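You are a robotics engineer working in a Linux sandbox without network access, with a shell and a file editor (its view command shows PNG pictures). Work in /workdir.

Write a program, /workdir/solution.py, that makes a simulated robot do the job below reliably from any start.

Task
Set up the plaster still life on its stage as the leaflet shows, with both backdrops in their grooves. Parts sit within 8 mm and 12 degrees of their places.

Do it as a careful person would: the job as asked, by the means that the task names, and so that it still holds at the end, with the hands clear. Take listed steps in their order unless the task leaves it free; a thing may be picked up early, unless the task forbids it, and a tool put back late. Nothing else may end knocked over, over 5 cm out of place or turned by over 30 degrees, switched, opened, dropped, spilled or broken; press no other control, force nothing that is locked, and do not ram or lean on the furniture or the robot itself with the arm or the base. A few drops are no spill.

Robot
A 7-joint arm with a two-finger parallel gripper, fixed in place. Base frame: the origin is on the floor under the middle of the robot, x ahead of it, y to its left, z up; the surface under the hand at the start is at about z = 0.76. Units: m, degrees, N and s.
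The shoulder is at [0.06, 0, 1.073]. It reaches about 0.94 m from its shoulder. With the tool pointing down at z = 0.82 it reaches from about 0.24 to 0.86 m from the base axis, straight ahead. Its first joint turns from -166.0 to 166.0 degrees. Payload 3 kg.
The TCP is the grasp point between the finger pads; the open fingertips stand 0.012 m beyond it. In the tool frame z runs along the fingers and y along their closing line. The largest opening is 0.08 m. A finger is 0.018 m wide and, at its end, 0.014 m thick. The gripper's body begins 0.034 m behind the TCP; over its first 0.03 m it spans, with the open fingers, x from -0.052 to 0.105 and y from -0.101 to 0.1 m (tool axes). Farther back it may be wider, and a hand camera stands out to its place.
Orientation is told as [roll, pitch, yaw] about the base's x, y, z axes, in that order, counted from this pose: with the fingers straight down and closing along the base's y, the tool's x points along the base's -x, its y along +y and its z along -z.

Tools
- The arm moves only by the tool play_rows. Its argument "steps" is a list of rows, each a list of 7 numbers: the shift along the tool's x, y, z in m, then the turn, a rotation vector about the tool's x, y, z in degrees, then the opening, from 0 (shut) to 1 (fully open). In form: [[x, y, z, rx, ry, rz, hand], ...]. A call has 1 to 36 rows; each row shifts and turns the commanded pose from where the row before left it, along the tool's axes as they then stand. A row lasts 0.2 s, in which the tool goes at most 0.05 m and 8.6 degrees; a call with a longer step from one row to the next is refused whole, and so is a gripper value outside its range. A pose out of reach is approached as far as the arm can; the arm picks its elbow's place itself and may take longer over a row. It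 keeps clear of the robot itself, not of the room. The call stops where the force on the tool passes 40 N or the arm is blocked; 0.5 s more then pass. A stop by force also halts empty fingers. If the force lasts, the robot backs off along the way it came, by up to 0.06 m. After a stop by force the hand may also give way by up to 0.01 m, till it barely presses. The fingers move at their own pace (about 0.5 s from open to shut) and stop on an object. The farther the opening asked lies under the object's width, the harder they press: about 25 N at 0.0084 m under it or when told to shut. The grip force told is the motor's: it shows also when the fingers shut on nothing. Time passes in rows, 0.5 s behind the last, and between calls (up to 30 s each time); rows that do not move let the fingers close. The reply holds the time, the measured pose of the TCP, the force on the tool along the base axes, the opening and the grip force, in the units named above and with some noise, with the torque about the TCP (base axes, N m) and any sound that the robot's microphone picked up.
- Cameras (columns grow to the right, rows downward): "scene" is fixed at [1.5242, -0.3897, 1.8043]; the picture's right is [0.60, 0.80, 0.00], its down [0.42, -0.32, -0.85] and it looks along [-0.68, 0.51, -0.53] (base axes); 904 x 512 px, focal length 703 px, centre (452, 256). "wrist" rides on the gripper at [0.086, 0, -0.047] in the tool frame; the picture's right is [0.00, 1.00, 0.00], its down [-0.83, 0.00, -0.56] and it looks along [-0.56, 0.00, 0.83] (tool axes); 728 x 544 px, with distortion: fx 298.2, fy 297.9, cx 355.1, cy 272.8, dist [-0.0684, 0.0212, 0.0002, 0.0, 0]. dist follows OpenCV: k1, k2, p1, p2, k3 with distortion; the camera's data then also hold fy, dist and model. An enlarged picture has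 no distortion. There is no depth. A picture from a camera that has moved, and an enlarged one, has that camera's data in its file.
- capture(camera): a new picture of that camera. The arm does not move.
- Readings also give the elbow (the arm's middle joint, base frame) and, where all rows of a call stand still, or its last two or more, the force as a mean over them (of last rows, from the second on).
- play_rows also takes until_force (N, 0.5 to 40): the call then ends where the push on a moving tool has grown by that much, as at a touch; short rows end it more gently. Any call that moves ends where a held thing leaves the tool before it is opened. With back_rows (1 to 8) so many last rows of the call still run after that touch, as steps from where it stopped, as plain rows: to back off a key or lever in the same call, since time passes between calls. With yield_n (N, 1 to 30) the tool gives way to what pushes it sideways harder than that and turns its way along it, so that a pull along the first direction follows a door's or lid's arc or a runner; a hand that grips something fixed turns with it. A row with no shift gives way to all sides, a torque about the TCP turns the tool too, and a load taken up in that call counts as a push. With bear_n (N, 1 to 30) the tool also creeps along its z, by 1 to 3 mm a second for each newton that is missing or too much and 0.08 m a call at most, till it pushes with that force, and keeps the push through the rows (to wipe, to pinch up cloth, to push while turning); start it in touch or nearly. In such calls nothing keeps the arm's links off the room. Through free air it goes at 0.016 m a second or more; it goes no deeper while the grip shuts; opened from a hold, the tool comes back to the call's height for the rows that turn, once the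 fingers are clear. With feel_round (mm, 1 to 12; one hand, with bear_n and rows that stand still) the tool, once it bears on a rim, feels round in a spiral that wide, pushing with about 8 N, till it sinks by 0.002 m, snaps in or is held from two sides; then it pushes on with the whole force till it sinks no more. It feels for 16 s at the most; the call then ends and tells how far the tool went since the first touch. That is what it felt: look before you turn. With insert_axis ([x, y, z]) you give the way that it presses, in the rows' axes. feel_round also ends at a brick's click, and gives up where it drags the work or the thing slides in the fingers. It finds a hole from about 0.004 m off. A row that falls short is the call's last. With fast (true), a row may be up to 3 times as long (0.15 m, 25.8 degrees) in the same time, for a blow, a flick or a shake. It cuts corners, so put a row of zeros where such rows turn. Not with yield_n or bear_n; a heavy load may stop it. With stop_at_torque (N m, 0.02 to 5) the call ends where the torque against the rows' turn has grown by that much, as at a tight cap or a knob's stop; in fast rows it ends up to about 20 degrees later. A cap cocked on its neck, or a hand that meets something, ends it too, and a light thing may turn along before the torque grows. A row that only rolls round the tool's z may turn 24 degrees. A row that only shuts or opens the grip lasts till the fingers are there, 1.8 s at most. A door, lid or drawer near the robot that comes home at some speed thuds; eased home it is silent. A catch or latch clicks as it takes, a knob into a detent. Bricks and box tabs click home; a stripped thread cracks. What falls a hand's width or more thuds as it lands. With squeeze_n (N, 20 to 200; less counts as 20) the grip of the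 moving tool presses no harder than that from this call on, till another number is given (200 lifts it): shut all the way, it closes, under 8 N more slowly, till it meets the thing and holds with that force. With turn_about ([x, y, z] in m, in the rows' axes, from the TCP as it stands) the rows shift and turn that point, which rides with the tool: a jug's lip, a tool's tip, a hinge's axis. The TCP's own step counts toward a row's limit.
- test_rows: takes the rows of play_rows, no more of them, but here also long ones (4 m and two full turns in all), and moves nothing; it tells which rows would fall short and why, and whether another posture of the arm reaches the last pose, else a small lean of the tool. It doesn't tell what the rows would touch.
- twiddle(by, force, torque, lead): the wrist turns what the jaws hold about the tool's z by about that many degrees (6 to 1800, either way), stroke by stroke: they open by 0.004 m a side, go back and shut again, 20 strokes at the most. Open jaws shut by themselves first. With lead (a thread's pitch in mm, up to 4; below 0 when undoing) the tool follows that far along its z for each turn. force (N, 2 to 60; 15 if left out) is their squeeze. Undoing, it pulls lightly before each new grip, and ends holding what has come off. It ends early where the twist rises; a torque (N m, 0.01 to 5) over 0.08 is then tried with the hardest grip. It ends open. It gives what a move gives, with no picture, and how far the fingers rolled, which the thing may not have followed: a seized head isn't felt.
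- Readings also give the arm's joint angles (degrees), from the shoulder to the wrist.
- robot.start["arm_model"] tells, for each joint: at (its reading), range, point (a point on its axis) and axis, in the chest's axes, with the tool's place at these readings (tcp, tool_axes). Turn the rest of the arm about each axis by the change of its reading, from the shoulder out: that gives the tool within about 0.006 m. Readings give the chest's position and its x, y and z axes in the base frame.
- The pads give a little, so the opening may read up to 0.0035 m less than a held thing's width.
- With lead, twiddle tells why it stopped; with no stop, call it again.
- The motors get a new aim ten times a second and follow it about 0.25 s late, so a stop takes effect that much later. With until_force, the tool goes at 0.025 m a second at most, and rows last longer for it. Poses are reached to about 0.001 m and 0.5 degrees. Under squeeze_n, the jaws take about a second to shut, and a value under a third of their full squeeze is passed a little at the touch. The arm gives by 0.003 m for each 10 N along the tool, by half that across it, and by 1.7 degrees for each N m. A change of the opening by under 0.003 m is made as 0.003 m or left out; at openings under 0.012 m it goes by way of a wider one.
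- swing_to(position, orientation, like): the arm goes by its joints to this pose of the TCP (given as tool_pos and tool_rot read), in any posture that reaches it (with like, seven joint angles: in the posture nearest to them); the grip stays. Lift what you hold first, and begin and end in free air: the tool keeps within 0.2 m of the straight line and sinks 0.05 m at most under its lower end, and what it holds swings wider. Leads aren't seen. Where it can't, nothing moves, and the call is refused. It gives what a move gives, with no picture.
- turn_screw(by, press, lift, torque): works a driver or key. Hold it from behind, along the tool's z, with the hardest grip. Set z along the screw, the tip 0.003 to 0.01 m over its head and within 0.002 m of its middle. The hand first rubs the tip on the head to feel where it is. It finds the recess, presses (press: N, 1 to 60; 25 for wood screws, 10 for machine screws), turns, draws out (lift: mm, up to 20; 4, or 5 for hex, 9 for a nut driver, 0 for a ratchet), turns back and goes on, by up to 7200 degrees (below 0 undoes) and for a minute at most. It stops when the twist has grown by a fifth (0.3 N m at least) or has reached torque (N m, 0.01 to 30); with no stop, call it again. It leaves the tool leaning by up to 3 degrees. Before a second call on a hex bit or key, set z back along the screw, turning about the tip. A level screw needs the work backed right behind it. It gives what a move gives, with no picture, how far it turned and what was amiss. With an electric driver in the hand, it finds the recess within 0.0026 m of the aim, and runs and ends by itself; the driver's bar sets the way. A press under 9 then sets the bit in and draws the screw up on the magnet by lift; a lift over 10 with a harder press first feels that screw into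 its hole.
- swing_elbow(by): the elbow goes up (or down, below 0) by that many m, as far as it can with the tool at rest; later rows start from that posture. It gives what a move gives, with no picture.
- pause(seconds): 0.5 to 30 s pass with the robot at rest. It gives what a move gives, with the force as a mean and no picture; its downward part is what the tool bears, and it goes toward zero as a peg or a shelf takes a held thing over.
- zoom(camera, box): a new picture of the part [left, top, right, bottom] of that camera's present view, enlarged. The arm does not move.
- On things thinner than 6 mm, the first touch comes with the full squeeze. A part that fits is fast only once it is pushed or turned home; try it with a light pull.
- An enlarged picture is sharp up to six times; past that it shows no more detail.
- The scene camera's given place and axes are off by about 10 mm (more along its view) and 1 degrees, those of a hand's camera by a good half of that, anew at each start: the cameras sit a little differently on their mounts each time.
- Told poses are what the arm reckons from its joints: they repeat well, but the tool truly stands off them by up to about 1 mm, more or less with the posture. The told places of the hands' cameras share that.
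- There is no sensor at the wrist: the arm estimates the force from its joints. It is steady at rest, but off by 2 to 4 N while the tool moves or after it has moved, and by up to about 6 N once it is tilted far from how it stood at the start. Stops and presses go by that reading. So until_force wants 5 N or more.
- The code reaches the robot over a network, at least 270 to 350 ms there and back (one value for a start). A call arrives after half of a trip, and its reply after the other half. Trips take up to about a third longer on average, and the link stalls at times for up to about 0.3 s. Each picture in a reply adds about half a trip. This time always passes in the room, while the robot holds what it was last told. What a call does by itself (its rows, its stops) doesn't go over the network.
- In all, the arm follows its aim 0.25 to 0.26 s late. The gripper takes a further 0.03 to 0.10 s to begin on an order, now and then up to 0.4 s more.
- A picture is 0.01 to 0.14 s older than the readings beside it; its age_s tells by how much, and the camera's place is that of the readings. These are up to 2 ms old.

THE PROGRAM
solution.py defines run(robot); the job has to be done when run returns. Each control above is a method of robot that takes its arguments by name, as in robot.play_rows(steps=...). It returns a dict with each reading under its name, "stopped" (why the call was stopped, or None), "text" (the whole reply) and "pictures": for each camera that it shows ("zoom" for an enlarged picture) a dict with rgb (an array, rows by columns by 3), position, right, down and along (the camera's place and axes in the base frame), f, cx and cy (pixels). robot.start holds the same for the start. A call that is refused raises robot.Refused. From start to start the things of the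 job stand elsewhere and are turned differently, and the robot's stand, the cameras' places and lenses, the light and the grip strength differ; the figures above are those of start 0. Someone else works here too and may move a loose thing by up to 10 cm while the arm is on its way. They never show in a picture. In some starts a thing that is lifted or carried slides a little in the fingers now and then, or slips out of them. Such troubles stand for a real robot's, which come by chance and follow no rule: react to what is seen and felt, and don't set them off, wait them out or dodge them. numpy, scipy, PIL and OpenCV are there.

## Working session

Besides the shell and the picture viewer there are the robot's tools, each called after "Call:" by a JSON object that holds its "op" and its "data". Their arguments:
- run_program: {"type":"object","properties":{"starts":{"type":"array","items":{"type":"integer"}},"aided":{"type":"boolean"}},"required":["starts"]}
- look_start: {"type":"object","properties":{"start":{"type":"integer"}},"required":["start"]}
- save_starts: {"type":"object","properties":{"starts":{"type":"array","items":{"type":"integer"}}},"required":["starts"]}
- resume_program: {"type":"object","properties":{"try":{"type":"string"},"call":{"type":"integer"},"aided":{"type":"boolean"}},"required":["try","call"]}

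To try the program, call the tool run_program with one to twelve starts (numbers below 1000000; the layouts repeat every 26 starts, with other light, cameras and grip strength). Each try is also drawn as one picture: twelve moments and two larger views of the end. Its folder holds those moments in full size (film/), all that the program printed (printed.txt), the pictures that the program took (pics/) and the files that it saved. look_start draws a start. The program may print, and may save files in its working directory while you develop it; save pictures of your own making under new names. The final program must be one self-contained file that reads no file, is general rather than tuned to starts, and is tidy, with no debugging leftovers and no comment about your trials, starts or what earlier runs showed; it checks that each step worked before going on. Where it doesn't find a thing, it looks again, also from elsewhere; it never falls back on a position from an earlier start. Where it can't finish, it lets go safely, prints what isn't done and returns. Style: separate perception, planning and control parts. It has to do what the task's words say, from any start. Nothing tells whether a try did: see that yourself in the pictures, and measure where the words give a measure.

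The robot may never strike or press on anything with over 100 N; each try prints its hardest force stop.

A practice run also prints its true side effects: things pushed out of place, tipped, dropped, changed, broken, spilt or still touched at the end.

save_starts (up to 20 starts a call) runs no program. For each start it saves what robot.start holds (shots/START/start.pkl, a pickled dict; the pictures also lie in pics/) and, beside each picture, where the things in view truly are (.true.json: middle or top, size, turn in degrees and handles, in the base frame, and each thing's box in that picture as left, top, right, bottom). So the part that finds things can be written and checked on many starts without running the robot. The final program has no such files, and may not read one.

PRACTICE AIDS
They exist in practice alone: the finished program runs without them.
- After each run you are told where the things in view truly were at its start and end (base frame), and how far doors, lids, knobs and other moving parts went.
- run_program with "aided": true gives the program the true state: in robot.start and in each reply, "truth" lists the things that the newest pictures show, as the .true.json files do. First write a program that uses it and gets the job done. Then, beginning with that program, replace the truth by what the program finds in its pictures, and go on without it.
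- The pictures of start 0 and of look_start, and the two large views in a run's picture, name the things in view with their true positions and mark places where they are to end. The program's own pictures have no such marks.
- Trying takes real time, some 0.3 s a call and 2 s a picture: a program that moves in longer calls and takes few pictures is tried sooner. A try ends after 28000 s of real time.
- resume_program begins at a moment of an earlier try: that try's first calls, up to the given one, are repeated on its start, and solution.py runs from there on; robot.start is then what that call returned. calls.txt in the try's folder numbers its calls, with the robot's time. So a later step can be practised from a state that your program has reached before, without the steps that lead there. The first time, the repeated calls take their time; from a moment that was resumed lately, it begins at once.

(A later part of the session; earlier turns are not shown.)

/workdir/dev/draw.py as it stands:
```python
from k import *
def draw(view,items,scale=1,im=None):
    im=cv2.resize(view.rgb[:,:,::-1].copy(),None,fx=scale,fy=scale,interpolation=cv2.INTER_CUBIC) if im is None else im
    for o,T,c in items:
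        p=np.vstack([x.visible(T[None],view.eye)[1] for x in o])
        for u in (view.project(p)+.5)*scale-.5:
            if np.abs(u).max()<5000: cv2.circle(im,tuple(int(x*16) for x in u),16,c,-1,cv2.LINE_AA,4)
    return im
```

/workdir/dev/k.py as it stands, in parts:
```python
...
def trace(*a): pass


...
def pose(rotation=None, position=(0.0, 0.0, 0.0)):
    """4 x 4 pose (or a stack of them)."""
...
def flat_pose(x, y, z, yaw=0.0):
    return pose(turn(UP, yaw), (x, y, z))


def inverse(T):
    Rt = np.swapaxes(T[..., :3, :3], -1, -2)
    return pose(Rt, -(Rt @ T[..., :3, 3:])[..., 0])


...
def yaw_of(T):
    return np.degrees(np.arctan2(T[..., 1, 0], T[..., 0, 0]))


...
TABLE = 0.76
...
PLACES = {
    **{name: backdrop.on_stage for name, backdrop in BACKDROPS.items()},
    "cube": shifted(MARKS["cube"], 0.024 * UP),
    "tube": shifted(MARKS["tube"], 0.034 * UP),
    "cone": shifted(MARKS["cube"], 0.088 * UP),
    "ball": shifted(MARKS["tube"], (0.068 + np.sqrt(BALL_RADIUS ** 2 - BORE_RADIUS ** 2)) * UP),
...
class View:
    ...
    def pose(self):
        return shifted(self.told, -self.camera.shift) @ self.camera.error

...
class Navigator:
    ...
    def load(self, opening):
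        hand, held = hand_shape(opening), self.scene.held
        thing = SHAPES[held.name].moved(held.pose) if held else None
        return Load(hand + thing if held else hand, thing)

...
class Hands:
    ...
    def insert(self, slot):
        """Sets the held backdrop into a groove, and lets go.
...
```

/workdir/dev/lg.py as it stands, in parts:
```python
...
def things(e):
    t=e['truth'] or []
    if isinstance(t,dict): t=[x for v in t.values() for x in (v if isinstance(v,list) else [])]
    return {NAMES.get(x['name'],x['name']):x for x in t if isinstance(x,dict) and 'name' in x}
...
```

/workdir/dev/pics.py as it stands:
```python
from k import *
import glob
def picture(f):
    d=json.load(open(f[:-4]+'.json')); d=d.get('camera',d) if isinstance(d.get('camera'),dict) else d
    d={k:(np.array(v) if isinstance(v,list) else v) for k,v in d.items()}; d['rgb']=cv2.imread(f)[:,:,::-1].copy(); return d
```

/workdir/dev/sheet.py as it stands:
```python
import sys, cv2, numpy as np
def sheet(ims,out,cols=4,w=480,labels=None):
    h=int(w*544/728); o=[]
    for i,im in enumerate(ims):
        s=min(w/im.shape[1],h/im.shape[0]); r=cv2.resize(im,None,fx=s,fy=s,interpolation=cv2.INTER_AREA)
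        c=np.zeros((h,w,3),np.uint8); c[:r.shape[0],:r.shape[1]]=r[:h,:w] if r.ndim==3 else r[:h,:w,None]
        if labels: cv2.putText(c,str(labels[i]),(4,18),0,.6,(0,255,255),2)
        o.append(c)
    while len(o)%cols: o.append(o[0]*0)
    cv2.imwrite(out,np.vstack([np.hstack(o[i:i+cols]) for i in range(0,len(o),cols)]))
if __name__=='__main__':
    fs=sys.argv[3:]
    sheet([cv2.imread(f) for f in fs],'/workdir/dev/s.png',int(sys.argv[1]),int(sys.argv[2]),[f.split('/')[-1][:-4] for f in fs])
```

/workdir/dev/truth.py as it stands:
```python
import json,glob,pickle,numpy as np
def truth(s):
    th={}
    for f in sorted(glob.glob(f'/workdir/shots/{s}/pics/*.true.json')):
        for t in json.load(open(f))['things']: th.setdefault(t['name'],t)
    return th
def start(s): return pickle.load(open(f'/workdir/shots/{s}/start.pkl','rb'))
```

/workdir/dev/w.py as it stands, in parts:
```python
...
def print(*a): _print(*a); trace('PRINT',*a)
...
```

```bash
cd /workdir/dev; cat lg.py show.py d1.py | head -120; python - <<'E'
import pickle,numpy as np,sys
sys.path.insert(0,'.')
from k import *
L,b=pickle.load(open('../runs/020_start13/log.pkl','rb'))
for e in L[:8]+L[-1:]:
    p=e['poses'].get('leaflet')
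    print(e['call'],e['who'][:3],None if p is None else (p[:3,3].round(3),yaw_of(p).round(1)))
L,b=pickle.load(open('../runs/020_start1/log.pkl','rb'))
for e in L:
    if 125<e['call']<300:
        for t in e['truth'] or []:
            if t['name']=='narrow backdrop': print(e['call'],e['tool'][:3,3].round(3),{k:v for k,v in t.items() if k!='name'})
E
```

```text
from k import *
from pics import picture
import glob,os
NAMES={'plaster cube':'cube','plaster tube':'tube','plaster cone':'cone','plaster ball':'ball','plaster prism':'prism','wide backdrop':'wide backdrop','narrow backdrop':'narrow backdrop','still-life stage':'stage','cast board':'board','still-life leaflet':'leaflet'}
def load(run):
    d=glob.glob(f'/workdir/runs/{run}*')[0] if not os.path.isdir(f'/workdir/runs/{run}') else f'/workdir/runs/{run}'
    L,bare=pickle.load(open(d+'/log.pkl','rb'))
    fs=sorted((f for f in glob.glob(d+'/pics/*.png') if not os.path.basename(f).startswith('000_')),key=lambda f:int(os.path.basename(f).split('_')[0]))
    assert len(fs)==len(L),(len(fs),len(L))
    for e,f in zip(L,fs): e['file']=f
    return L,bare
def things(e):
    t=e['truth'] or []
    if isinstance(t,dict): t=[x for v in t.values() for x in (v if isinstance(v,list) else [])]
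    return {NAMES.get(x['name'],x['name']):x for x in t if isinstance(x,dict) and 'name' in x}
def view(e,camera=None):
    if camera is None:
        camera=Camera.__new__(Camera); camera.__dict__.update(e['camera'])
    return View(picture(e['file']),camera,e['tool'],e['opening'])
def scene(e,bare=None):
    s=Scene(); s.poses=dict(e['poses']); s.held=e['held'] and Held(*(tuple(e['held'])+(None,))[:3]); s.doubted=set(e.get('doubted',()))
    if bare is not None: s.bare=bare
    return s
from lg import *
from draw import draw
from sheet import sheet
import sys
def show(specs,cols=4,w=400,overlay=False):
    ims=[];labs=[]
    for run,calls in specs:
        L,b=load(run)
        for c in calls:
            e=min(L,key=lambda x:abs(x['call']-c)); v=view(e)
            items=[(OUTLINES[n],T,(0,0,255)) for n,T in e['poses'].items()] if overlay else []
            ims.append(draw(v,items)); labs.append('%s:%d'%(run.split('start')[1],c))
    sheet(ims,'/workdir/dev/s.png',cols,w,labs)
if __name__=='__main__':
    specs=[(a.split(':')[0].replace('_','_start'),[int(c) for c in a.split(':')[1].split(',')]) for a in sys.argv[1:] if ':' in a]
    opts=[a for a in sys.argv[1:] if ':' not in a]
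    show(specs,int(opts[0]) if opts else 4,int(opts[1]) if len(opts)>1 else 400,'o' in opts)
from lg import *
from truth import start
import sys
run,call,name=sys.argv[1],int(sys.argv[2]),sys.argv[3]
L,b=load(run); e=next(x for x in L if x['call']>call)
sc=scene(e,b); [sc.put(n,T) for n,T in list(sc.poses.items()) if sc.knows(n)]; K=Kinematics(start(int(run.split('start')[1])%26)); P=Planner(K,sc)
for n,T in sc.poses.items(): print(n,T[:3,3].round(3),T[:3,2].round(2))
print('room',P.room_at(name,sc.poses[name][None]))
around=P.surroundings(name)
tg=P.targets(name); rs=P.rests(name); ls=P.lying_rests(name) if name in LYING else None
print(P.free_spots(name))
for g in GRASPS[name]:
    pk=P.stance(name,only(sc.poses[name]),g,FINGER_ROOM,around)
    if pk:
        f=lambda p: (lambda s: '-' if s is None else '%.1f t%d'%(s.cost,tilt_of(s.tool)))(P.stance(name,p,g,RELEASE_ROOM,around)) if p is not None else ''
        print(g.tool[:3,3].round(3),'gt %.0f'%tilt_of(g.tool),'pick %.1f t%d'%(pk.cost,tilt_of(pk.tool)),'| stage',f(tg),'| rest',f(rs),'| lying',f(ls))
print('way',P.way_to_stage(name) is not None, 'hind',P.hindrance(name,Planner.way_to_stage))
if len(sys.argv)>4:
    Q=P.supposing(without=sys.argv[4:]); print('without', Q.way_to_stage(name))
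    around=Q.surroundings(name); world=around[0]
    for g in GRASPS[name]:
        T=sc.poses[name]@SYMMETRIES[name]@g.tool; T=T[tilt_of(T)<68]
        if not len(T): continue
        h=hand_shape(g.span+2*FINGER_ROOM); gap=h.clearance(T,world); own=h.clearance(inverse(sc.poses[name])@T,SHAPES[name]); q,sp=K.solve(T)
        c,_=Q.rate(T,g.span+2*FINGER_ROOM,around,name,sc.poses[name]); i=np.argmax(gap)
        print(g.tool[:3,3].round(3),'gt %.0f'%tilt_of(g.tool),'gap %.4f own %.4f spare %.0f cost %.1f'%(gap[i],own[i],sp[i],c.min()))
2 ['wide', 'overviews', 'survey'] None
4 ['wide', 'overviews', 'survey'] None
6 ['close', 'calibrate', 'survey'] (array([0.331, 0.859, 0.76 ]), np.float64(173.2))
8 ['close', 'calibrate', 'survey'] (array([0.331, 0.859, 0.76 ]), np.float64(173.2))
11 ['close', 'calibrate', 'survey'] (array([0.331, 0.859, 0.76 ]), np.float64(173.2))
13 ['close', 'calibrate', 'survey'] (array([0.331, 0.859, 0.76 ]), np.float64(173.2))
15 ['close', 'calibrate', 'survey'] (array([0.331, 0.859, 0.76 ]), np.float64(173.2))
17 ['close', 'views_of', 'views_round'] (array([0.333, 0.86 , 0.76 ]), np.float64(173.5))
70 ['close', 'views_of', 'examine'] (array([0.333, 0.86 , 0.76 ]), np.float64(173.5))
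126 [0.288 0.619 0.946] {'centre': [0.265, 0.62, 0.834], 'size': [0.13, 0.004, 0.14], 'yaw': -3.0, 'tilt': 1, 'foot_top_z': [0.764, 0.904]}
134 [0.673 0.519 0.982] {'centre': [0.664, 0.537, 0.897], 'size': [0.13, 0.004, 0.14], 'yaw': -61.0, 'tilt': 6, 'foot_top_z': [0.82, 0.974]}
136 [0.673 0.52  0.933] {'centre': [0.663, 0.538, 0.848], 'size': [0.13, 0.004, 0.14], 'yaw': -61.0, 'tilt': 6, 'foot_top_z': [0.772, 0.925]}
150 [0.673 0.519 0.931] {'centre': [0.665, 0.534, 0.845], 'size': [0.13, 0.004, 0.14], 'yaw': -61.0, 'tilt': 9, 'foot_top_z': [0.766, 0.925]}
164 [0.674 0.521 0.933] {'centre': [0.667, 0.533, 0.847], 'size': [0.13, 0.004, 0.14], 'yaw': -61.0, 'tilt': 11, 'foot_top_z': [0.766, 0.929]}
178 [0.674 0.519 0.933] {'centre': [0.667, 0.531, 0.848], 'size': [0.13, 0.004, 0.14], 'yaw': -61.0, 'tilt': 12, 'foot_top_z': [0.766, 0.93]}
192 [0.675 0.52  0.933] {'centre': [0.668, 0.531, 0.848], 'size': [0.13, 0.004, 0.14], 'yaw': -61.0, 'tilt': 12, 'foot_top_z': [0.766, 0.929]}
207 [0.289 0.619 0.982] {'centre': [0.275, 0.62, 0.897], 'size': [0.13, 0.004, 0.14], 'yaw': -3.0, 'tilt': 12, 'foot_top_z': [0.815, 0.979]}
209 [0.288 0.618 0.93 ] {'centre': [0.274, 0.62, 0.845], 'size': [0.13, 0.004, 0.14], 'yaw': -3.0, 'tilt': 12, 'foot_top_z': [0.764, 0.927]}
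223 [0.289 0.619 0.931] {'centre': [0.276, 0.619, 0.846], 'size': [0.13, 0.004, 0.14], 'yaw': -3.0, 'tilt': 12, 'foot_top_z': [0.764, 0.928]}
237 [0.29  0.617 0.93 ] {'centre': [0.276, 0.618, 0.846], 'size': [0.13, 0.004, 0.14], 'yaw': -4.0, 'tilt': 11, 'foot_top_z': [0.764, 0.927]}
251 [0.29  0.617 0.931] {'centre': [0.275, 0.616, 0.846], 'size': [0.13, 0.004, 0.14], 'yaw': -4.0, 'tilt': 11, 'foot_top_z': [0.765, 0.927]}
265 [0.291 0.612 0.93 ] {'centre': [0.278, 0.614, 0.846], 'size': [0.13, 0.004, 0.14], 'yaw': -5.0, 'tilt': 12, 'foot_top_z': [0.764, 0.927]}
281 [0.348 0.493 1.071] {'centre': [0.272, 0.611, 0.84], 'size': [0.13, 0.004, 0.14], 'yaw': -5.0, 'tilt': 6, 'foot_top_z': [0.764, 0.916]}
283 [0.202 0.486 1.07 ] {'centre': [0.272, 0.611, 0.84], 'size': [0.13, 0.004, 0.14], 'yaw': -5.0, 'tilt': 6, 'foot_top_z': [0.764, 0.916]}
286 [0.291 0.612 0.954] {'centre': [0.272, 0.611, 0.84], 'size': [0.13, 0.004, 0.14], 'yaw': -5.0, 'tilt': 6, 'foot_top_z': [0.764, 0.916]}
294 [0.675 0.521 0.98 ] {'centre': [0.662, 0.544, 0.929], 'size': [0.13, 0.004, 0.14], 'yaw': -61.0, 'tilt': 0, 'foot_top_z': [0.859, 0.999]}
296 [0.672 0.521 0.932] {'centre': [0.659, 0.544, 0.881], 'size': [0.13, 0.004, 0.14], 'yaw': -61.0, 'tilt': 0, 'foot_top_z': [0.811, 0.951]}
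```

View /workdir/runs/020_start1/film.png

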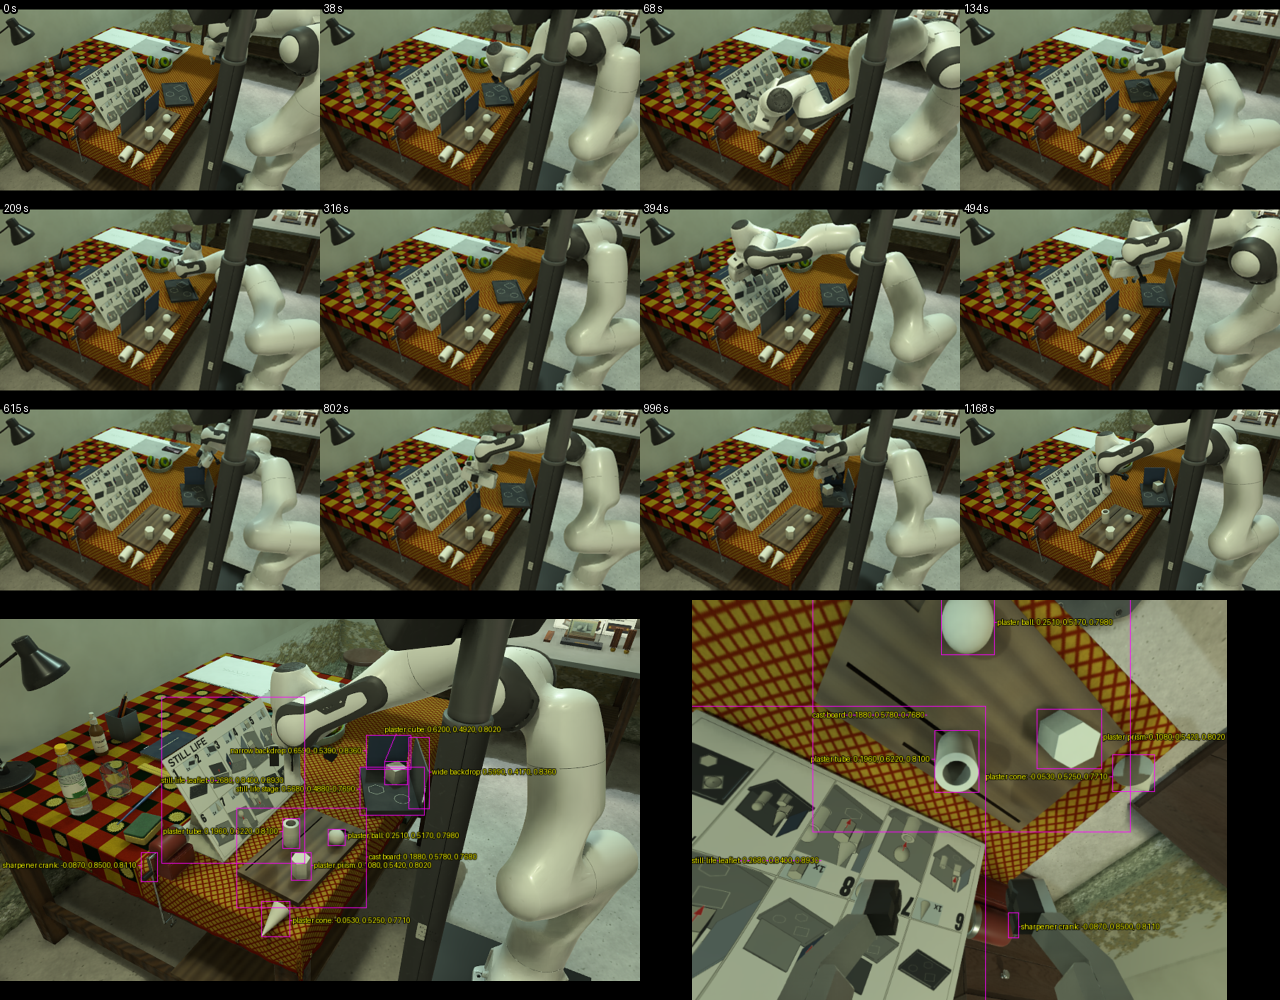

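```bash
cd /workdir; grep -H "beside" runs/0{18,19,20}*/trace.txt | awk '$4>13.5||$4<9' | cut -c1-100; echo; grep -H -B3 "STOP" runs/0{16,17,18,19,20}*/trace.txt | grep -E "grip|STOP" | cut -c1-150; echo; grep -H "set down" runs/0{16,17,20}*/trace.txt | python -c "
import sys,re
for l in sys.stdin:
    z=float(re.search(r'set down \[([^\]]*)\]',l).group(1).split(',')[2])
    if abs(z)>4: print(l.strip()[:110])
"; grep -c grip runs/0{16,17,20}*/trace.txt | awk -F: '{s+=$2}END{print s}'; sed -n 24,34p runs/020_start1/calls.txt | cut -c1-300
```

```text
runs/018_start13/trace.txt:  42  130s beside 11.7 True
runs/018_start13/trace.txt:  74  207s beside 11.2 True
runs/018_start13/trace.txt: 107  305s beside -2.23 True
runs/018_start13/trace.txt: 139  389s beside 11.6 True
runs/018_start13/trace.txt: 171  478s beside 11.9 True
runs/018_start13/trace.txt: 203  555s beside 11.1 True
runs/018_start13/trace.txt: 235  652s beside -1.66 False
runs/018_start13/trace.txt: 240  667s beside -1.46 True
runs/018_start13/trace.txt: 253  704s beside -1.86 False
runs/018_start13/trace.txt: 259  720s beside -2.06 True
runs/018_start13/trace.txt: 272  756s beside -1.26 False
runs/018_start13/trace.txt: 277  771s beside -1.46 True
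runs/018_start13/trace.txt: 310  857s beside 11.4 True
runs/018_start13/trace.txt: 354  969s beside 12 True
runs/018_start9/trace.txt:  42  127s beside 10.6 True
runs/018_start9/trace.txt:  74  209s beside 11.4 True
runs/018_start9/trace.txt: 108  292s beside 11.2 True
runs/018_start9/trace.txt: 144  387s beside 11.5 True
runs/018_start9/trace.txt: 180  480s beside 10.4 True
runs/018_start9/trace.txt: 212  558s beside 11.9 True
runs/018_start9/trace.txt: 246  640s beside 12.2 True
runs/018_start9/trace.txt: 278  722s beside 11.5 True
runs/018_start9/trace.txt: 291  756s beside 9.33 True
runs/018_start9/trace.txt: 304  790s beside 6.63 True
runs/018_start9/trace.txt: 318  827s beside 6.73 True
runs/018_start9/trace.txt: 331  861s beside 6.83 True
runs/018_start9/trace.txt: 364  944s beside 9.9 True
runs/019_start13/trace.txt:  42  149s beside 12 True
runs/019_start13/trace.txt:  74  226s beside 11.6 True
runs/019_start13/trace.txt: 109  321s beside 11.4 True
runs/019_start13/trace.txt: 141  407s beside 11.8 True
runs/019_start13/trace.txt: 177  506s beside 11.6 True
runs/019_start13/trace.txt: 209  582s beside 11.8 True
runs/019_start13/trace.txt: 240  666s beside 11.5 True
runs/019_start13/trace.txt: 272  752s beside 11.6 True
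runs/019_start13/trace.txt: 308  851s beside 11.4 True
runs/019_start13/trace.txt: 340  927s beside 11.8 True
runs/019_start18/trace.txt:  62  211s beside 11.1 True
runs/019_start18/trace.txt:  94  302s beside 12.1 True
runs/019_start18/trace.txt: 126  386s beside 11.8 True
runs/019_start18/trace.txt: 158  472s beside 11.6 True
runs/019_start18/trace.txt: 194  566s beside 11.5 True
runs/019_start18/trace.txt: 226  653s beside 11.4 True
runs/019_start18/trace.txt: 258  733s beside 12 True
runs/019_start18/trace.txt: 290  821s beside 11.8 True
runs/019_start18/trace.txt: 303  855s beside 11.4 True
runs/019_start18/trace.txt: 337  942s beside 11.7 True
runs/019_start18/trace.txt: 369 1029s beside 12 True
runs/019_start9/trace.txt:  42  128s beside 12 True
runs/019_start9/trace.txt:  73  205s beside 12 True
runs/019_start9/trace.txt: 107  299s beside 12 True
runs/019_start9/trace.txt: 141  383s beside 12 True
runs/019_start9/trace.txt: 177  474s beside 11.2 True
runs/019_start9/trace.txt: 209  553s beside 11.6 True
runs/019_start9/trace.txt: 245  645s beside 12.2 True
runs/019_start9/trace.txt: 277  727s beside 11.7 True
runs/019_start9/trace.txt: 290  762s beside 11.6 True
runs/019_start9/trace.txt: 326  854s beside 11.8 True
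runs/019_start9/trace.txt: 358  932s beside 10.7 True
runs/020_start0/trace.txt:  56  187s beside 11.9 True
runs/020_start0/trace.txt:  88  263s beside 11.3 True
runs/020_start1/trace.txt: 106  446s beside 11.5 True
runs/020_start1/trace.txt: 139  530s beside 37.9 True
runs/020_start1/trace.txt: 153  562s beside 36.3 True
runs/020_start1/trace.txt: 167  595s beside 35 True
runs/020_start1/trace.txt: 181  627s beside 34.3 True
runs/020_start1/trace.txt: 195  660s beside 35.3 True
runs/020_start1/trace.txt: 212  701s beside 34.4 True
runs/020_start1/trace.txt: 226  734s beside 34.1 True
runs/020_start1/trace.txt: 240  766s beside 37.5 True
runs/020_start1/trace.txt: 254  798s beside 33.9 True
runs/020_start1/trace.txt: 268  829s beside 38.8 True
runs/020_start1/trace.txt: 298  911s beside 11.4 True
runs/020_start10/trace.txt:  43  137s beside 11.9 True
runs/020_start10/trace.txt:  75  211s beside 11.8 True
runs/020_start12/trace.txt:  42  134s beside 11.5 True
runs/020_start12/trace.txt:  74  216s beside 12.1 True
runs/020_start15/trace.txt:  41  138s beside 11.3 True
runs/020_start15/trace.txt:  72  213s beside 26.5 True
runs/020_start16/trace.txt:  47  154s beside 11.5 True
runs/020_start16/trace.txt:  79  231s beside 11.5 True
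runs/020_start17/trace.txt:  47  152s beside 11.9 True
runs/020_start17/trace.txt:  79  236s beside 12 True
runs/020_start20/trace.txt:  40  128s beside 12 True
runs/020_start20/trace.txt:  72  211s beside 12.1 True
runs/020_start22/trace.txt:  43  140s beside 12 True
runs/020_start22/trace.txt:  75  220s beside 11.8 True
runs/020_start24/trace.txt:  42  131s beside 11.9 True
runs/020_start24/trace.txt:  72  209s beside 10.9 True
runs/020_start25/trace.txt:  43  138s beside 11.3 True
runs/020_start25/trace.txt:  75  224s beside 11.7 True

runs/016_start3/trace.txt- 121  331s grip cube 0.0479 0.048 [1.1,-1.6,3.7]
runs/016_start3/trace.txt: 123  336s STOP stopped in row 6: the held thing left the tool; the commanded pose is now the measured one
runs/017_start13/trace.txt:  47  156s STOP stopped in row 5: it sank and bears again, or is held from two sides; the commanded pose i
runs/017_start18/trace.txt:  67  216s STOP stopped in row 5: it sank and bears again, or is held from two sides; the commanded pose i
runs/017_start19/trace.txt- 335  874s grip prism 0.0413 0.0416 [1.4,1.,0.3]
runs/017_start19/trace.txt: 336  876s STOP stopped in row 12: the held thing left the tool; the commanded pose is now the measured on
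runs/017_start2/trace.txt-  47  150s grip wide backdrop 0.0038 0.004 [1.,0.5,2.3]
runs/017_start2/trace.txt:  52  167s STOP stopped in row 8: the held thing left the tool; the commanded pose is now the measured one
runs/017_start23/trace.txt:  48  142s STOP stopped in row 5: it sank and bears again, or is held from two sides; the commanded pose i
runs/017_start23/trace.txt-  68  191s grip narrow backdrop 0.0036 0.004 [0.4,1.7,-0.6]
runs/017_start23/trace.txt:  72  204s STOP stopped in row 7: the held thing left the tool; the commanded pose is now the measured one
runs/017_start23/trace.txt-  97  262s grip cube 0.048 0.048 [-0.3,0.3,-3.2]
runs/017_start23/trace.txt: 101  274s STOP stopped in row 6: the held thing left the tool; the commanded pose is now the measured one
runs/017_start23/trace.txt- 169  438s grip cone 0.0343 0.0369 [-0.6,2.,-0.9]
runs/017_start23/trace.txt: 170  441s STOP stopped in row 8: the held thing left the tool; the commanded pose is now the measured one
runs/017_start6/trace.txt:  47  145s STOP stopped in row 5: it sank and bears again, or is held from two sides; the commanded pose i
runs/017_start8/trace.txt:  47  144s STOP stopped in row 5: it sank and bears again, or is held from two sides; the commanded pose i
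runs/017_start9/trace.txt:  77  225s STOP stopped in row 5: it sank and bears again, or is held from two sides; the commanded pose i
runs/020_start1/trace.txt- 400 1158s grip tube 0.0413 0.042 [-1.,0.4,-0.1]
runs/020_start1/trace.txt: 402 1164s STOP stopped in row 5: the held thing left the tool; the commanded pose is now the measured one
runs/020_start22/trace.txt- 232  595s grip prism 0.0411 0.0416 [0.6,1.7,-0.7]
runs/020_start22/trace.txt: 234  600s STOP stopped in row 8: the held thing left the tool; the commanded pose is now the measured one

runs/016_start14/trace.txt: 183  479s set down [0.3,0.1,4.4] [-0.2,-0.2,1.7] True
runs/016_start3/trace.txt: 238  617s set down [0.9,0.2,5.4] [-0.1,-0.1,3.3] True
runs/017_start19/trace.txt: 253  683s set down [-0.3,0.7,5.] [0.2,-1.4,0.9] True
runs/017_start19/trace.txt: 287  766s set down [0.2,0.5,12.2] [0.2,1.3,0.7] True
runs/017_start23/trace.txt: 203  520s set down [-0.5,0.2,5.4] [0.6,1.3,1.4] True
runs/017_start7/trace.txt: 208  552s set down [-0.3,-0.2,4.5] [-0.8,0.8,1.] True
runs/020_start1/trace.txt: 381 1120s set down [0.7,-0.1,5.9] [0.3,0.5,1.] True
runs/020_start15/trace.txt: 180  476s set down [0.2,0.8,10.8] [0.3,-1.2,-0.4] True
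runs/020_start22/trace.txt: 110  304s set down [-0.,0.,25.9] [0.3,1.,-0.1] True
205
24 100.7 s play_rows
25 106.7 s play_rows
26 107.2 s zoom
27 111.0 s play_rows
28 113.8 s play_rows
29 126.6 s play_rows
30 126.9 s zoom
31 130.5 s play_rows
32 133.5 s play_rows
33 148.6 s play_rows
34 149.1 s zoom
```

```bash
cd /workdir/dev; python show.py 020_1:25,29,49,53,56,58 3 520 o; python - <<'E'
from lg import *
L,b=load('020_start1')
for e in L:
    if 20<e['call']<90:
        t=things(e); print(e['call'],e['who'][1:4],e['tool'][:3,3].round(3),e['poses']['stage'][:2,3].round(3),{n:(v['centre'],v.get('yaw')) for n,v in t.items() if n in('stage',)})
print(things(L[1]).keys())
for e in L[:12]:
    for n,v in things(e).items():
        if n not in PLACES: print(n,v.get('centre'),v.get('size'))
E
```

```text
21 ['views_of', 'views_round', 'look_round'] [-0.058  0.543  1.08 ] [0.522 0.592] {'stage': ([0.523, 0.591, 0.769], -146.0)}
23 ['views_of', 'views_round', 'look_round'] [0.104 0.482 1.148] [0.522 0.592] {'stage': ([0.523, 0.591, 0.769], -146.0)}
26 ['confirm', '<genexpr>', 'check_base'] [0.662 0.63  0.842] [0.522 0.592] {'stage': ([0.523, 0.591, 0.769], -146.0)}
30 ['confirm', '<genexpr>', 'check_base'] [0.662 0.631 0.842] [0.521 0.594] {'stage': ([0.573, 0.589, 0.769], -142.0)}
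34 ['confirm', '<genexpr>', 'check_base'] [0.661 0.632 0.842] [0.521 0.594] {'stage': ([0.573, 0.589, 0.769], -142.0)}
38 ['confirm', '<genexpr>', 'check_base'] [0.662 0.631 0.843] [0.521 0.594] {'stage': ([0.573, 0.589, 0.769], -142.0)}
42 ['confirm', '<genexpr>', 'check_base'] [0.662 0.631 0.842] [0.521 0.594] {'stage': ([0.573, 0.589, 0.769], -142.0)}
46 ['confirm', '<genexpr>', 'check_base'] [0.661 0.632 0.842] [0.521 0.594] {'stage': ([0.573, 0.589, 0.769], -142.0)}
50 ['confirm', '<genexpr>', 'check_base'] [0.661 0.632 0.842] [0.521 0.594] {'stage': ([0.573, 0.589, 0.769], -142.0)}
54 ['confirm', '<genexpr>', 'check_base'] [0.661 0.63  0.843] [0.521 0.594] {'stage': ([0.573, 0.589, 0.769], -142.0)}
56 ['views_of', 'views_round', 'search_base'] [0.614 0.531 1.12 ] [0.521 0.594] {'stage': ([0.573, 0.589, 0.769], -142.0)}
58 ['views_of', 'views_round', 'search_base'] [0.414 0.621 1.139] [0.521 0.594] {'stage': ([0.573, 0.589, 0.769], -142.0)}
60 ['confirm', '<genexpr>', 'check_base'] [0.507 0.689 0.841] [0.572 0.591] {'stage': ([0.573, 0.589, 0.769], -142.0)}
65 ['views_of', 'views_round', 'search_base'] [0.557 0.473 1.119] [0.572 0.589] {'stage': ([0.584, 0.544, 0.769], -145.0)}
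67 ['views_of', 'views_round', 'search_base'] [0.4   0.657 1.084] [0.572 0.589] {'stage': ([0.584, 0.544, 0.769], -145.0)}
69 ['confirm', '<genexpr>', 'check_base'] [0.53  0.649 0.84 ] [0.583 0.546] {'stage': ([0.584, 0.544, 0.769], -145.0)}
74 ['views_of', 'views_round', 'search_base'] [0.627 0.437 1.12 ] [0.583 0.545] {'stage': ([0.592, 0.496, 0.769], -151.0)}
76 ['views_of', 'views_round', 'search_base'] [0.387 0.611 1.09 ] [0.583 0.545] {'stage': ([0.592, 0.496, 0.769], -151.0)}
78 ['confirm', '<genexpr>', 'check_base'] [0.734 0.517 0.842] [0.591 0.497] {'stage': ([0.592, 0.496, 0.769], -151.0)}
83 ['views_of', 'views_round', 'search_base'] [0.589 0.418 1.131] [0.591 0.497] {'stage': ([0.567, 0.488, 0.769], -151.0)}
85 ['views_of', 'views_round', 'search_base'] [0.433 0.538 1.098] [0.591 0.497] {'stage': ([0.567, 0.488, 0.769], -151.0)}
88 ['views_of', 'examine', 'move'] [0.125 0.752 1.054] [0.566 0.491] {'stage': ([0.567, 0.488, 0.769], -151.0)}
dict_keys(['stage', 'wide backdrop', 'narrow backdrop', 'cube', 'tube', 'cone', 'ball', 'prism'])
stage [0.523, 0.591, 0.769] [0.24, 0.17, 0.018]
stage [0.523, 0.591, 0.769] [0.24, 0.17, 0.018]
stage [0.523, 0.591, 0.769] [0.24, 0.17, 0.018]
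board [0.185, 0.585, 0.768] [0.32, 0.19, 0.016]
stage [0.523, 0.591, 0.769] [0.24, 0.17, 0.018]
board [0.185, 0.585, 0.768] [0.32, 0.19, 0.016]
stage [0.523, 0.591, 0.769] [0.24, 0.17, 0.018]
board [0.185, 0.585, 0.768] [0.32, 0.19, 0.016]
leaflet [0.268, 0.84, 0.893] [0.42, 0.193, 0.265]
stage [0.523, 0.591, 0.769] [0.24, 0.17, 0.018]
board [0.185, 0.585, 0.768] [0.32, 0.19, 0.016]
leaflet [0.268, 0.84, 0.893] [0.42, 0.193, 0.265]
stage [0.523, 0.591, 0.769] [0.24, 0.17, 0.018]
board [0.185, 0.585, 0.768] [0.32, 0.19, 0.016]
leaflet [0.268, 0.84, 0.893] [0.42, 0.193, 0.265]
stage [0.523, 0.591, 0.769] [0.24, 0.17, 0.018]
board [0.185, 0.585, 0.768] [0.32, 0.19, 0.016]
leaflet [0.268, 0.84, 0.893] [0.42, 0.193, 0.265]
stage [0.523, 0.591, 0.769] [0.24, 0.17, 0.018]
board [0.185, 0.585, 0.768] [0.32, 0.19, 0.016]
leaflet [0.268, 0.84, 0.893] [0.42, 0.193, 0.265]
stage [0.523, 0.591, 0.769] [0.24, 0.17, 0.018]
board [0.185, 0.585, 0.768] [0.32, 0.19, 0.016]
sharpener crank [-0.087, 0.85, 0.811] None
shavings tray [0.001, 0.85, 0.783] [0.1, 0.055, 0.038]
stage [0.523, 0.591, 0.769] [0.24, 0.17, 0.018]
board [0.185, 0.585, 0.768] [0.32, 0.19, 0.016]
stage [0.523, 0.591, 0.769] [0.24, 0.17, 0.018]
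plain ear cup [0.801, 0.83, 0.801] None
folding headphones [0.788, 0.868, 0.784] [0.172, 0.204, 0.047]
keyed ear cup [0.779, 0.922, 0.8] None
eraser case lid [0.52, 0.947, 0.787] None
eraser case [0.52, 0.95, 0.773] [0.062, 0.052, 0.026]
leaflet [0.268, 0.84, 0.893] [0.42, 0.193, 0.265]
```

View /workdir/dev/s.png

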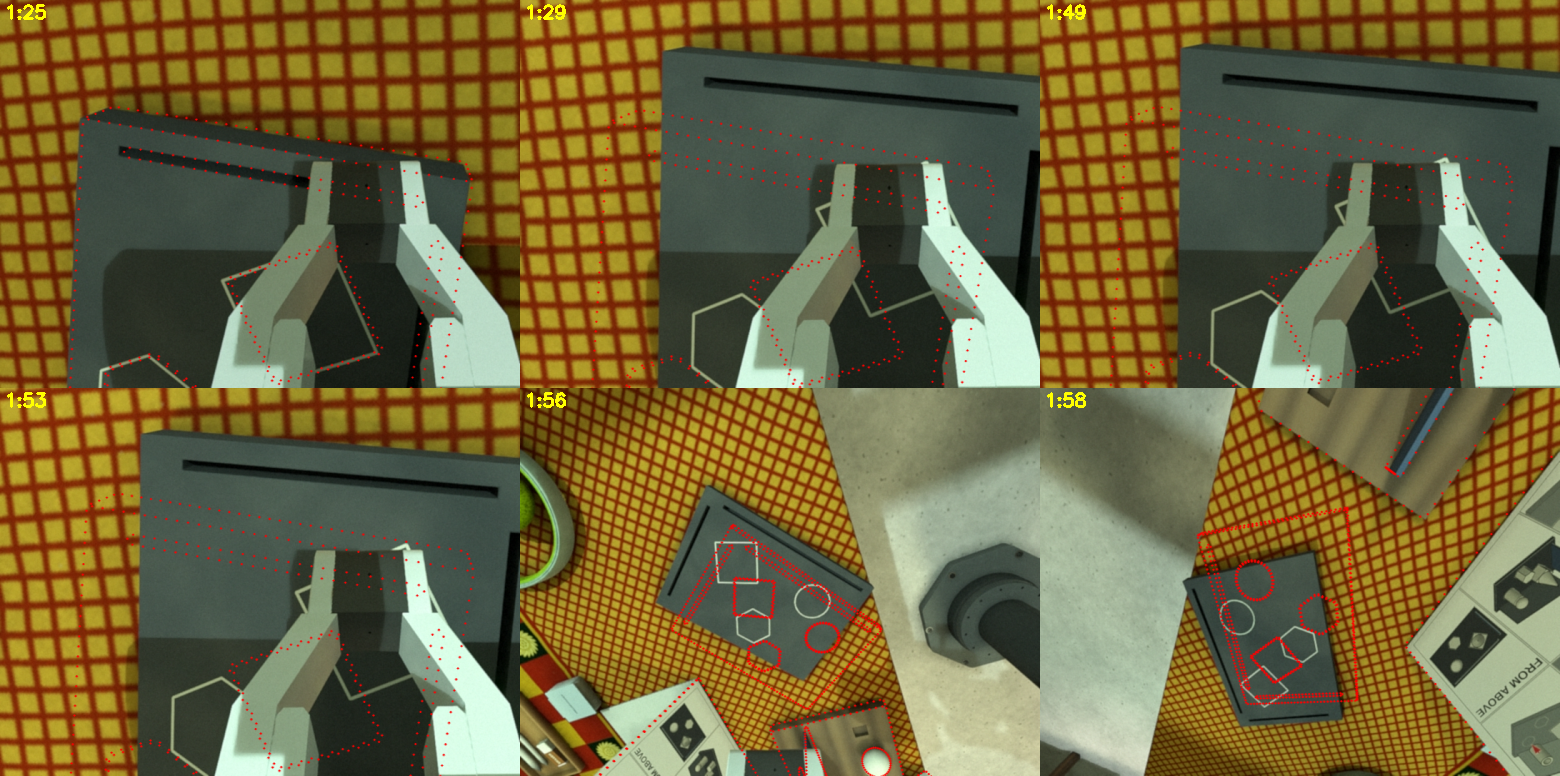

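```bash
cd /workdir; for r in 020_start16 020_start17 017_start19; do echo == $r; n=$(grep -n "could not be made out" runs/$r/trace.txt | head -1 | cut -d: -f1); sed -n "$((n-42)),$((n+6))p" runs/$r/trace.txt | grep -E "tube|STEP|plan|spot|PRINT" | cut -c1-130; done
```

```text
== 020_start16
 201  517s plan ball True 1.38 [0.,0.,2.] 0 136 0
 225  570s STEP prism
 229  578s plan prism False 6.93 [0.,4.7,4.7] 19.8 136 8
 253  639s STEP prism
 257  646s plan prism True 1.42 [0.,0.,11.] 29.9 93.9 0
 303  756s PRINT Setback: the tube could not be made out.
== 020_start17
 169  466s plan cone True 3.22 [0.,0.,12.] 2.68 109 0
 193  524s STEP ball
 197  532s plan ball True 2.06 [0.,0.,6.] 0 123 0
 221  590s STEP prism
 225  599s plan prism True 1.41 [0.,0.,19.] 9.9 125 0
 272  715s PRINT Setback: the tube could not be made out.
== 017_start19
 323  848s STEP prism
 327  857s plan prism True 1.11 [0.,0.,11.] 0.234 128 0
 336  876s PRINT Setback: the arm was stopped: stopped in row 12: the held thing left the tool; the command
 338  881s STEP prism
 347  900s plan prism True 1.11 [0.,0.,11.] 0.18 128 0
 354  916s spot prism 0.621 [0.224,0.545,0.802]
 358  927s PRINT Setback: the prism is not where it was.
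 358  927s STEP prism
 363  936s plan prism True 1.11 [0.,0.,11.] 0.382 122 0
 407 1055s PRINT Setback: the tube could not be made out.
```

```bash
cd /workdir/dev; python - <<'E'
from lg import *
import glob,re
for d in sorted(glob.glob('/workdir/runs/01[3-9]*')+glob.glob('/workdir/runs/02*')):
    try: L,b=pickle.load(open(d+'/log.pkl','rb'))
    except Exception: continue
    tr=[things(e).get('leaflet') for e in L]; tr=[t for t in tr if t]
    T=L[-1]['poses'].get('leaflet')
    if not tr or T is None: continue
    t=tr[0]; G=flat_pose(*t['centre'][:2],TABLE,t['yaw'])@pose(None,(0,-0.049,0))
    sup=[l.split()[3] for l in open(d+'/trace.txt') if re.search(r's overview [0-9]',l)]
    e=inverse(G)@T
    print(d.split('/')[-1],(e[:2,3]*1000).round(),yaw_of(e).round(1),sup,t['yaw'],t['centre'][:2])
E
```

```text
013_start0 [  0. -47.] 0.3 ['0.414'] 0.0 [0.268, 0.74]
013_start1 [ -0. -46.] -0.1 ['0.399'] 0.0 [0.268, 0.84]
013_start11 [ -2. -46.] 0.1 ['0.513'] -45.0 [0.642, 0.475]
013_start15 [  1. -47.] 0.1 ['0.691'] -45.0 [0.606, 0.44]
013_start18 [  1. -46.] -0.0 ['0.445'] 0.0 [0.218, 0.94]
013_start2 [ -0. -45.] 0.1 ['0.537'] 0.0 [0.118, 0.89]
013_start21 [  2. -47.] 0.2 ['0.5'] 0.0 [0.268, 0.79]
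013_start3 [  0. -46.] -0.0 ['0.391'] 0.0 [0.268, 0.89]
013_start5 [  2. -47.] -0.1 ['0.488'] 0.0 [0.318, 0.84]
013_start6 [  2. -47.] -0.1 ['0.637'] -45.0 [0.642, 0.405]
013_start7 [ -3. -40.] -1.7 ['0.546'] 0.0 [0.268, 0.84]
014_start0 [ -0. -46.] 0.5 ['0.43'] 0.0 [0.268, 0.74]
014_start14 [ -0. -47.] -0.3 ['0.552'] 0.0 [0.268, 0.79]
014_start3 [ -1. -46.] -0.0 ['0.495'] 0.0 [0.268, 0.89]
015_start0 [ -0. -46.] 0.5 ['0.429'] 0.0 [0.268, 0.74]
015_start14 [ -0. -47.] -0.4 ['0.552'] 0.0 [0.268, 0.79]
015_start3 [ -1. -46.] -0.0 ['0.494'] 0.0 [0.268, 0.89]
016_start1 [ -0. -46.] -0.2 ['0.454'] 0.0 [0.268, 0.84]
016_start14 [ -0. -47.] -0.3 ['0.554'] 0.0 [0.268, 0.79]
016_start3 [ -1. -46.] 0.1 ['0.503'] 0.0 [0.268, 0.89]
016_start4 [  4. -48.] 0.5 ['0.372'] 0.0 [0.118, 0.84]
017_start11 [ -2. -47.] 0.4 ['0.333'] -45.0 [0.642, 0.475]
017_start13 [  1. -46.] -0.2 ['0.203', '0.268'] 0.0 [0.318, 0.84]
017_start18 [  2. -45.] 0.1 ['0.363'] 0.0 [0.218, 0.94]
017_start19 [  1. -46.] -0.2 ['0.426'] 0.0 [0.318, 0.79]
017_start2 [ -0. -45.] 0.5 ['0.316'] 0.0 [0.118, 0.89]
017_start21 [  0. -47.] -0.6 ['0.407'] 0.0 [0.268, 0.79]
017_start23 [ -0. -46.] -0.7 ['0.3'] -45.0 [0.677, 0.44]
017_start5 [  2. -47.] -0.1 ['0.458'] 0.0 [0.318, 0.84]
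017_start6 [  3. -48.] 0.5 ['0.351'] -45.0 [0.642, 0.405]
017_start7 [ -3. -39.] -2.0 ['0.352'] 0.0 [0.268, 0.84]
017_start8 [ -2. -39.] -2.7 ['0.378'] -45.0 [0.642, 0.475]
017_start9 [ -1. -47.] -0.2 ['0.402'] -45.0 [0.713, 0.404]
018_start13 [  0. -47.] -0.1 ['0.337'] 0.0 [0.318, 0.84]
018_start9 [ -2. -46.] -0.2 ['0.401'] -45.0 [0.713, 0.404]
019_start13 [ -0. -47.] -0.1 ['0.319'] 0.0 [0.318, 0.84]
019_start18 [  3. -45.] 0.2 ['0.388'] 0.0 [0.218, 0.94]
019_start9 [ -2. -47.] -0.4 ['0.404'] -45.0 [0.713, 0.404]
020_start0 [ -0. -46.] 0.4 ['0.426'] 0.0 [0.268, 0.74]
020_start1 [ -1. -46.] -0.3 ['0.452'] 0.0 [0.268, 0.84]
020_start10 [ -1. -46.] 0.1 ['0.514'] 0.0 [0.318, 0.79]
020_start12 [ -2. -41.] -2.2 ['0.337'] -45.0 [0.677, 0.511]
020_start13 [15. 69.] 173.5 ['0.224'] 0.0 [0.318, 0.84]
020_start15 [  2. -48.] 0.9 ['0.402'] -45.0 [0.606, 0.44]
020_start16 [  1. -46.] -0.2 ['0.407'] 0.0 [0.168, 0.79]
020_start17 [  2. -48.] -0.0 ['0.429'] 0.0 [0.218, 0.84]
020_start20 [  2. -47.] 0.1 ['0.488'] 0.0 [0.218, 0.79]
020_start22 [  1. -47.] 0.1 ['0.409'] 0.0 [0.168, 0.79]
020_start24 [ -3. -45.] 0.4 ['0.313'] 0.0 [0.218, 0.79]
020_start25 [ -4. -42.] -1.6 ['0.414'] 0.0 [0.168, 0.84]
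```

```bash
cd /workdir; for r in 020_start16 020_start17; do echo == $r; n=$(grep -n "placed prism" runs/$r/trace.txt | tail -1 | cut -d: -f1); sed -n "$n,\$p" runs/$r/trace.txt | grep -v seat | cut -c1-130; done; cd dev; python show.py 020_16:285,287,289,291 020_17:253,255,257,259 4 420 o
```

```text
== 020_start16
 281  700s placed prism (0.000628,0.626)
 287  712s follow stage 3 1.53 [0.834,-0.667,0.] 0.219
 287  712s follow wide backdrop 3 1.69 [-0.,-0.,0.] 2.04e-05
 287  712s follow narrow backdrop 3 2.08 [0.,0.,0.] 1.98e-05
 287  712s follow cube 3 1.66 [-0.177,0.31,0.] 0.34
 287  712s follow cone 3 1.46 [-0.185,0.537,0.] 0
 287  712s follow ball 3 1.56 [-0.221,0.4,0.] 0
 287  712s follow prism 3 1.45 [-0.045,0.679,0.] 0.537
 303  756s PRINT Setback: the tube could not be made out.
 309  769s follow stage 3 1.46 [-0.234,-0.176,0.] 0.0428
 309  769s follow wide backdrop 3 1.38 [0.,-0.,0.] 1.02e-05
 309  769s follow narrow backdrop 3 2.16 [0.,0.,0.] 1.02e-05
 309  769s follow cube 3 1.62 [-0.051,-0.055,0.] 0.128
 309  769s follow tube 3 1.27 [-0.114,0.106,0.] 0
 309  769s follow cone 3 1.47 [0.004,-0.08,0.] 0
 309  769s follow ball 3 1.51 [-0.008,-0.015,0.] 0
 309  769s follow prism 3 1.39 [0.078,0.065,0.] 0.103
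 309  769s PRINT The still life is set up.
 309  769s real 1.55e+03 cpu 87.1
== 020_start17
 250  660s placed prism (0.0019,0.361)
 256  672s follow stage 3 1.7 [1.003,1.152,0.] 0.174
 256  672s follow wide backdrop 3 1.68 [0.,-0.,0.] 0
 256  672s follow narrow backdrop 3 1.99 [0.,0.,0.] 0
 256  672s follow cube 3 1.77 [0.025,-0.659,0.] 0.612
 256  672s follow cone 3 1.37 [-0.68,0.249,0.] 0
 256  672s follow ball 3 1.54 [1.9,-1.2,0.] 0
 256  672s follow prism 3 1.36 [0.065,-1.128,0.] 0.241
 272  715s PRINT Setback: the tube could not be made out.
 278  728s follow stage 3 1.29 [-0.261,0.279,0.] 0.023
 278  728s follow wide backdrop 3 1.53 [-0.,0.,0.] 3.19e-06
 278  728s follow narrow backdrop 3 2.18 [0.,0.,0.] 3.19e-06
 278  728s follow cube 3 1.39 [0.363,0.016,0.] 0.279
 278  728s follow tube 3 1.12 [-0.397,-0.332,0.] 0
 278  728s follow cone 3 1.35 [-0.501,0.436,0.] 0
 278  728s follow ball 3 1.42 [0.456,-0.086,0.] 0
 278  728s follow prism 3 1.32 [0.358,0.074,0.] 0.335
 278  728s PRINT The still life is set up.
 278  728s real 1.49e+03 cpu 84.1
```

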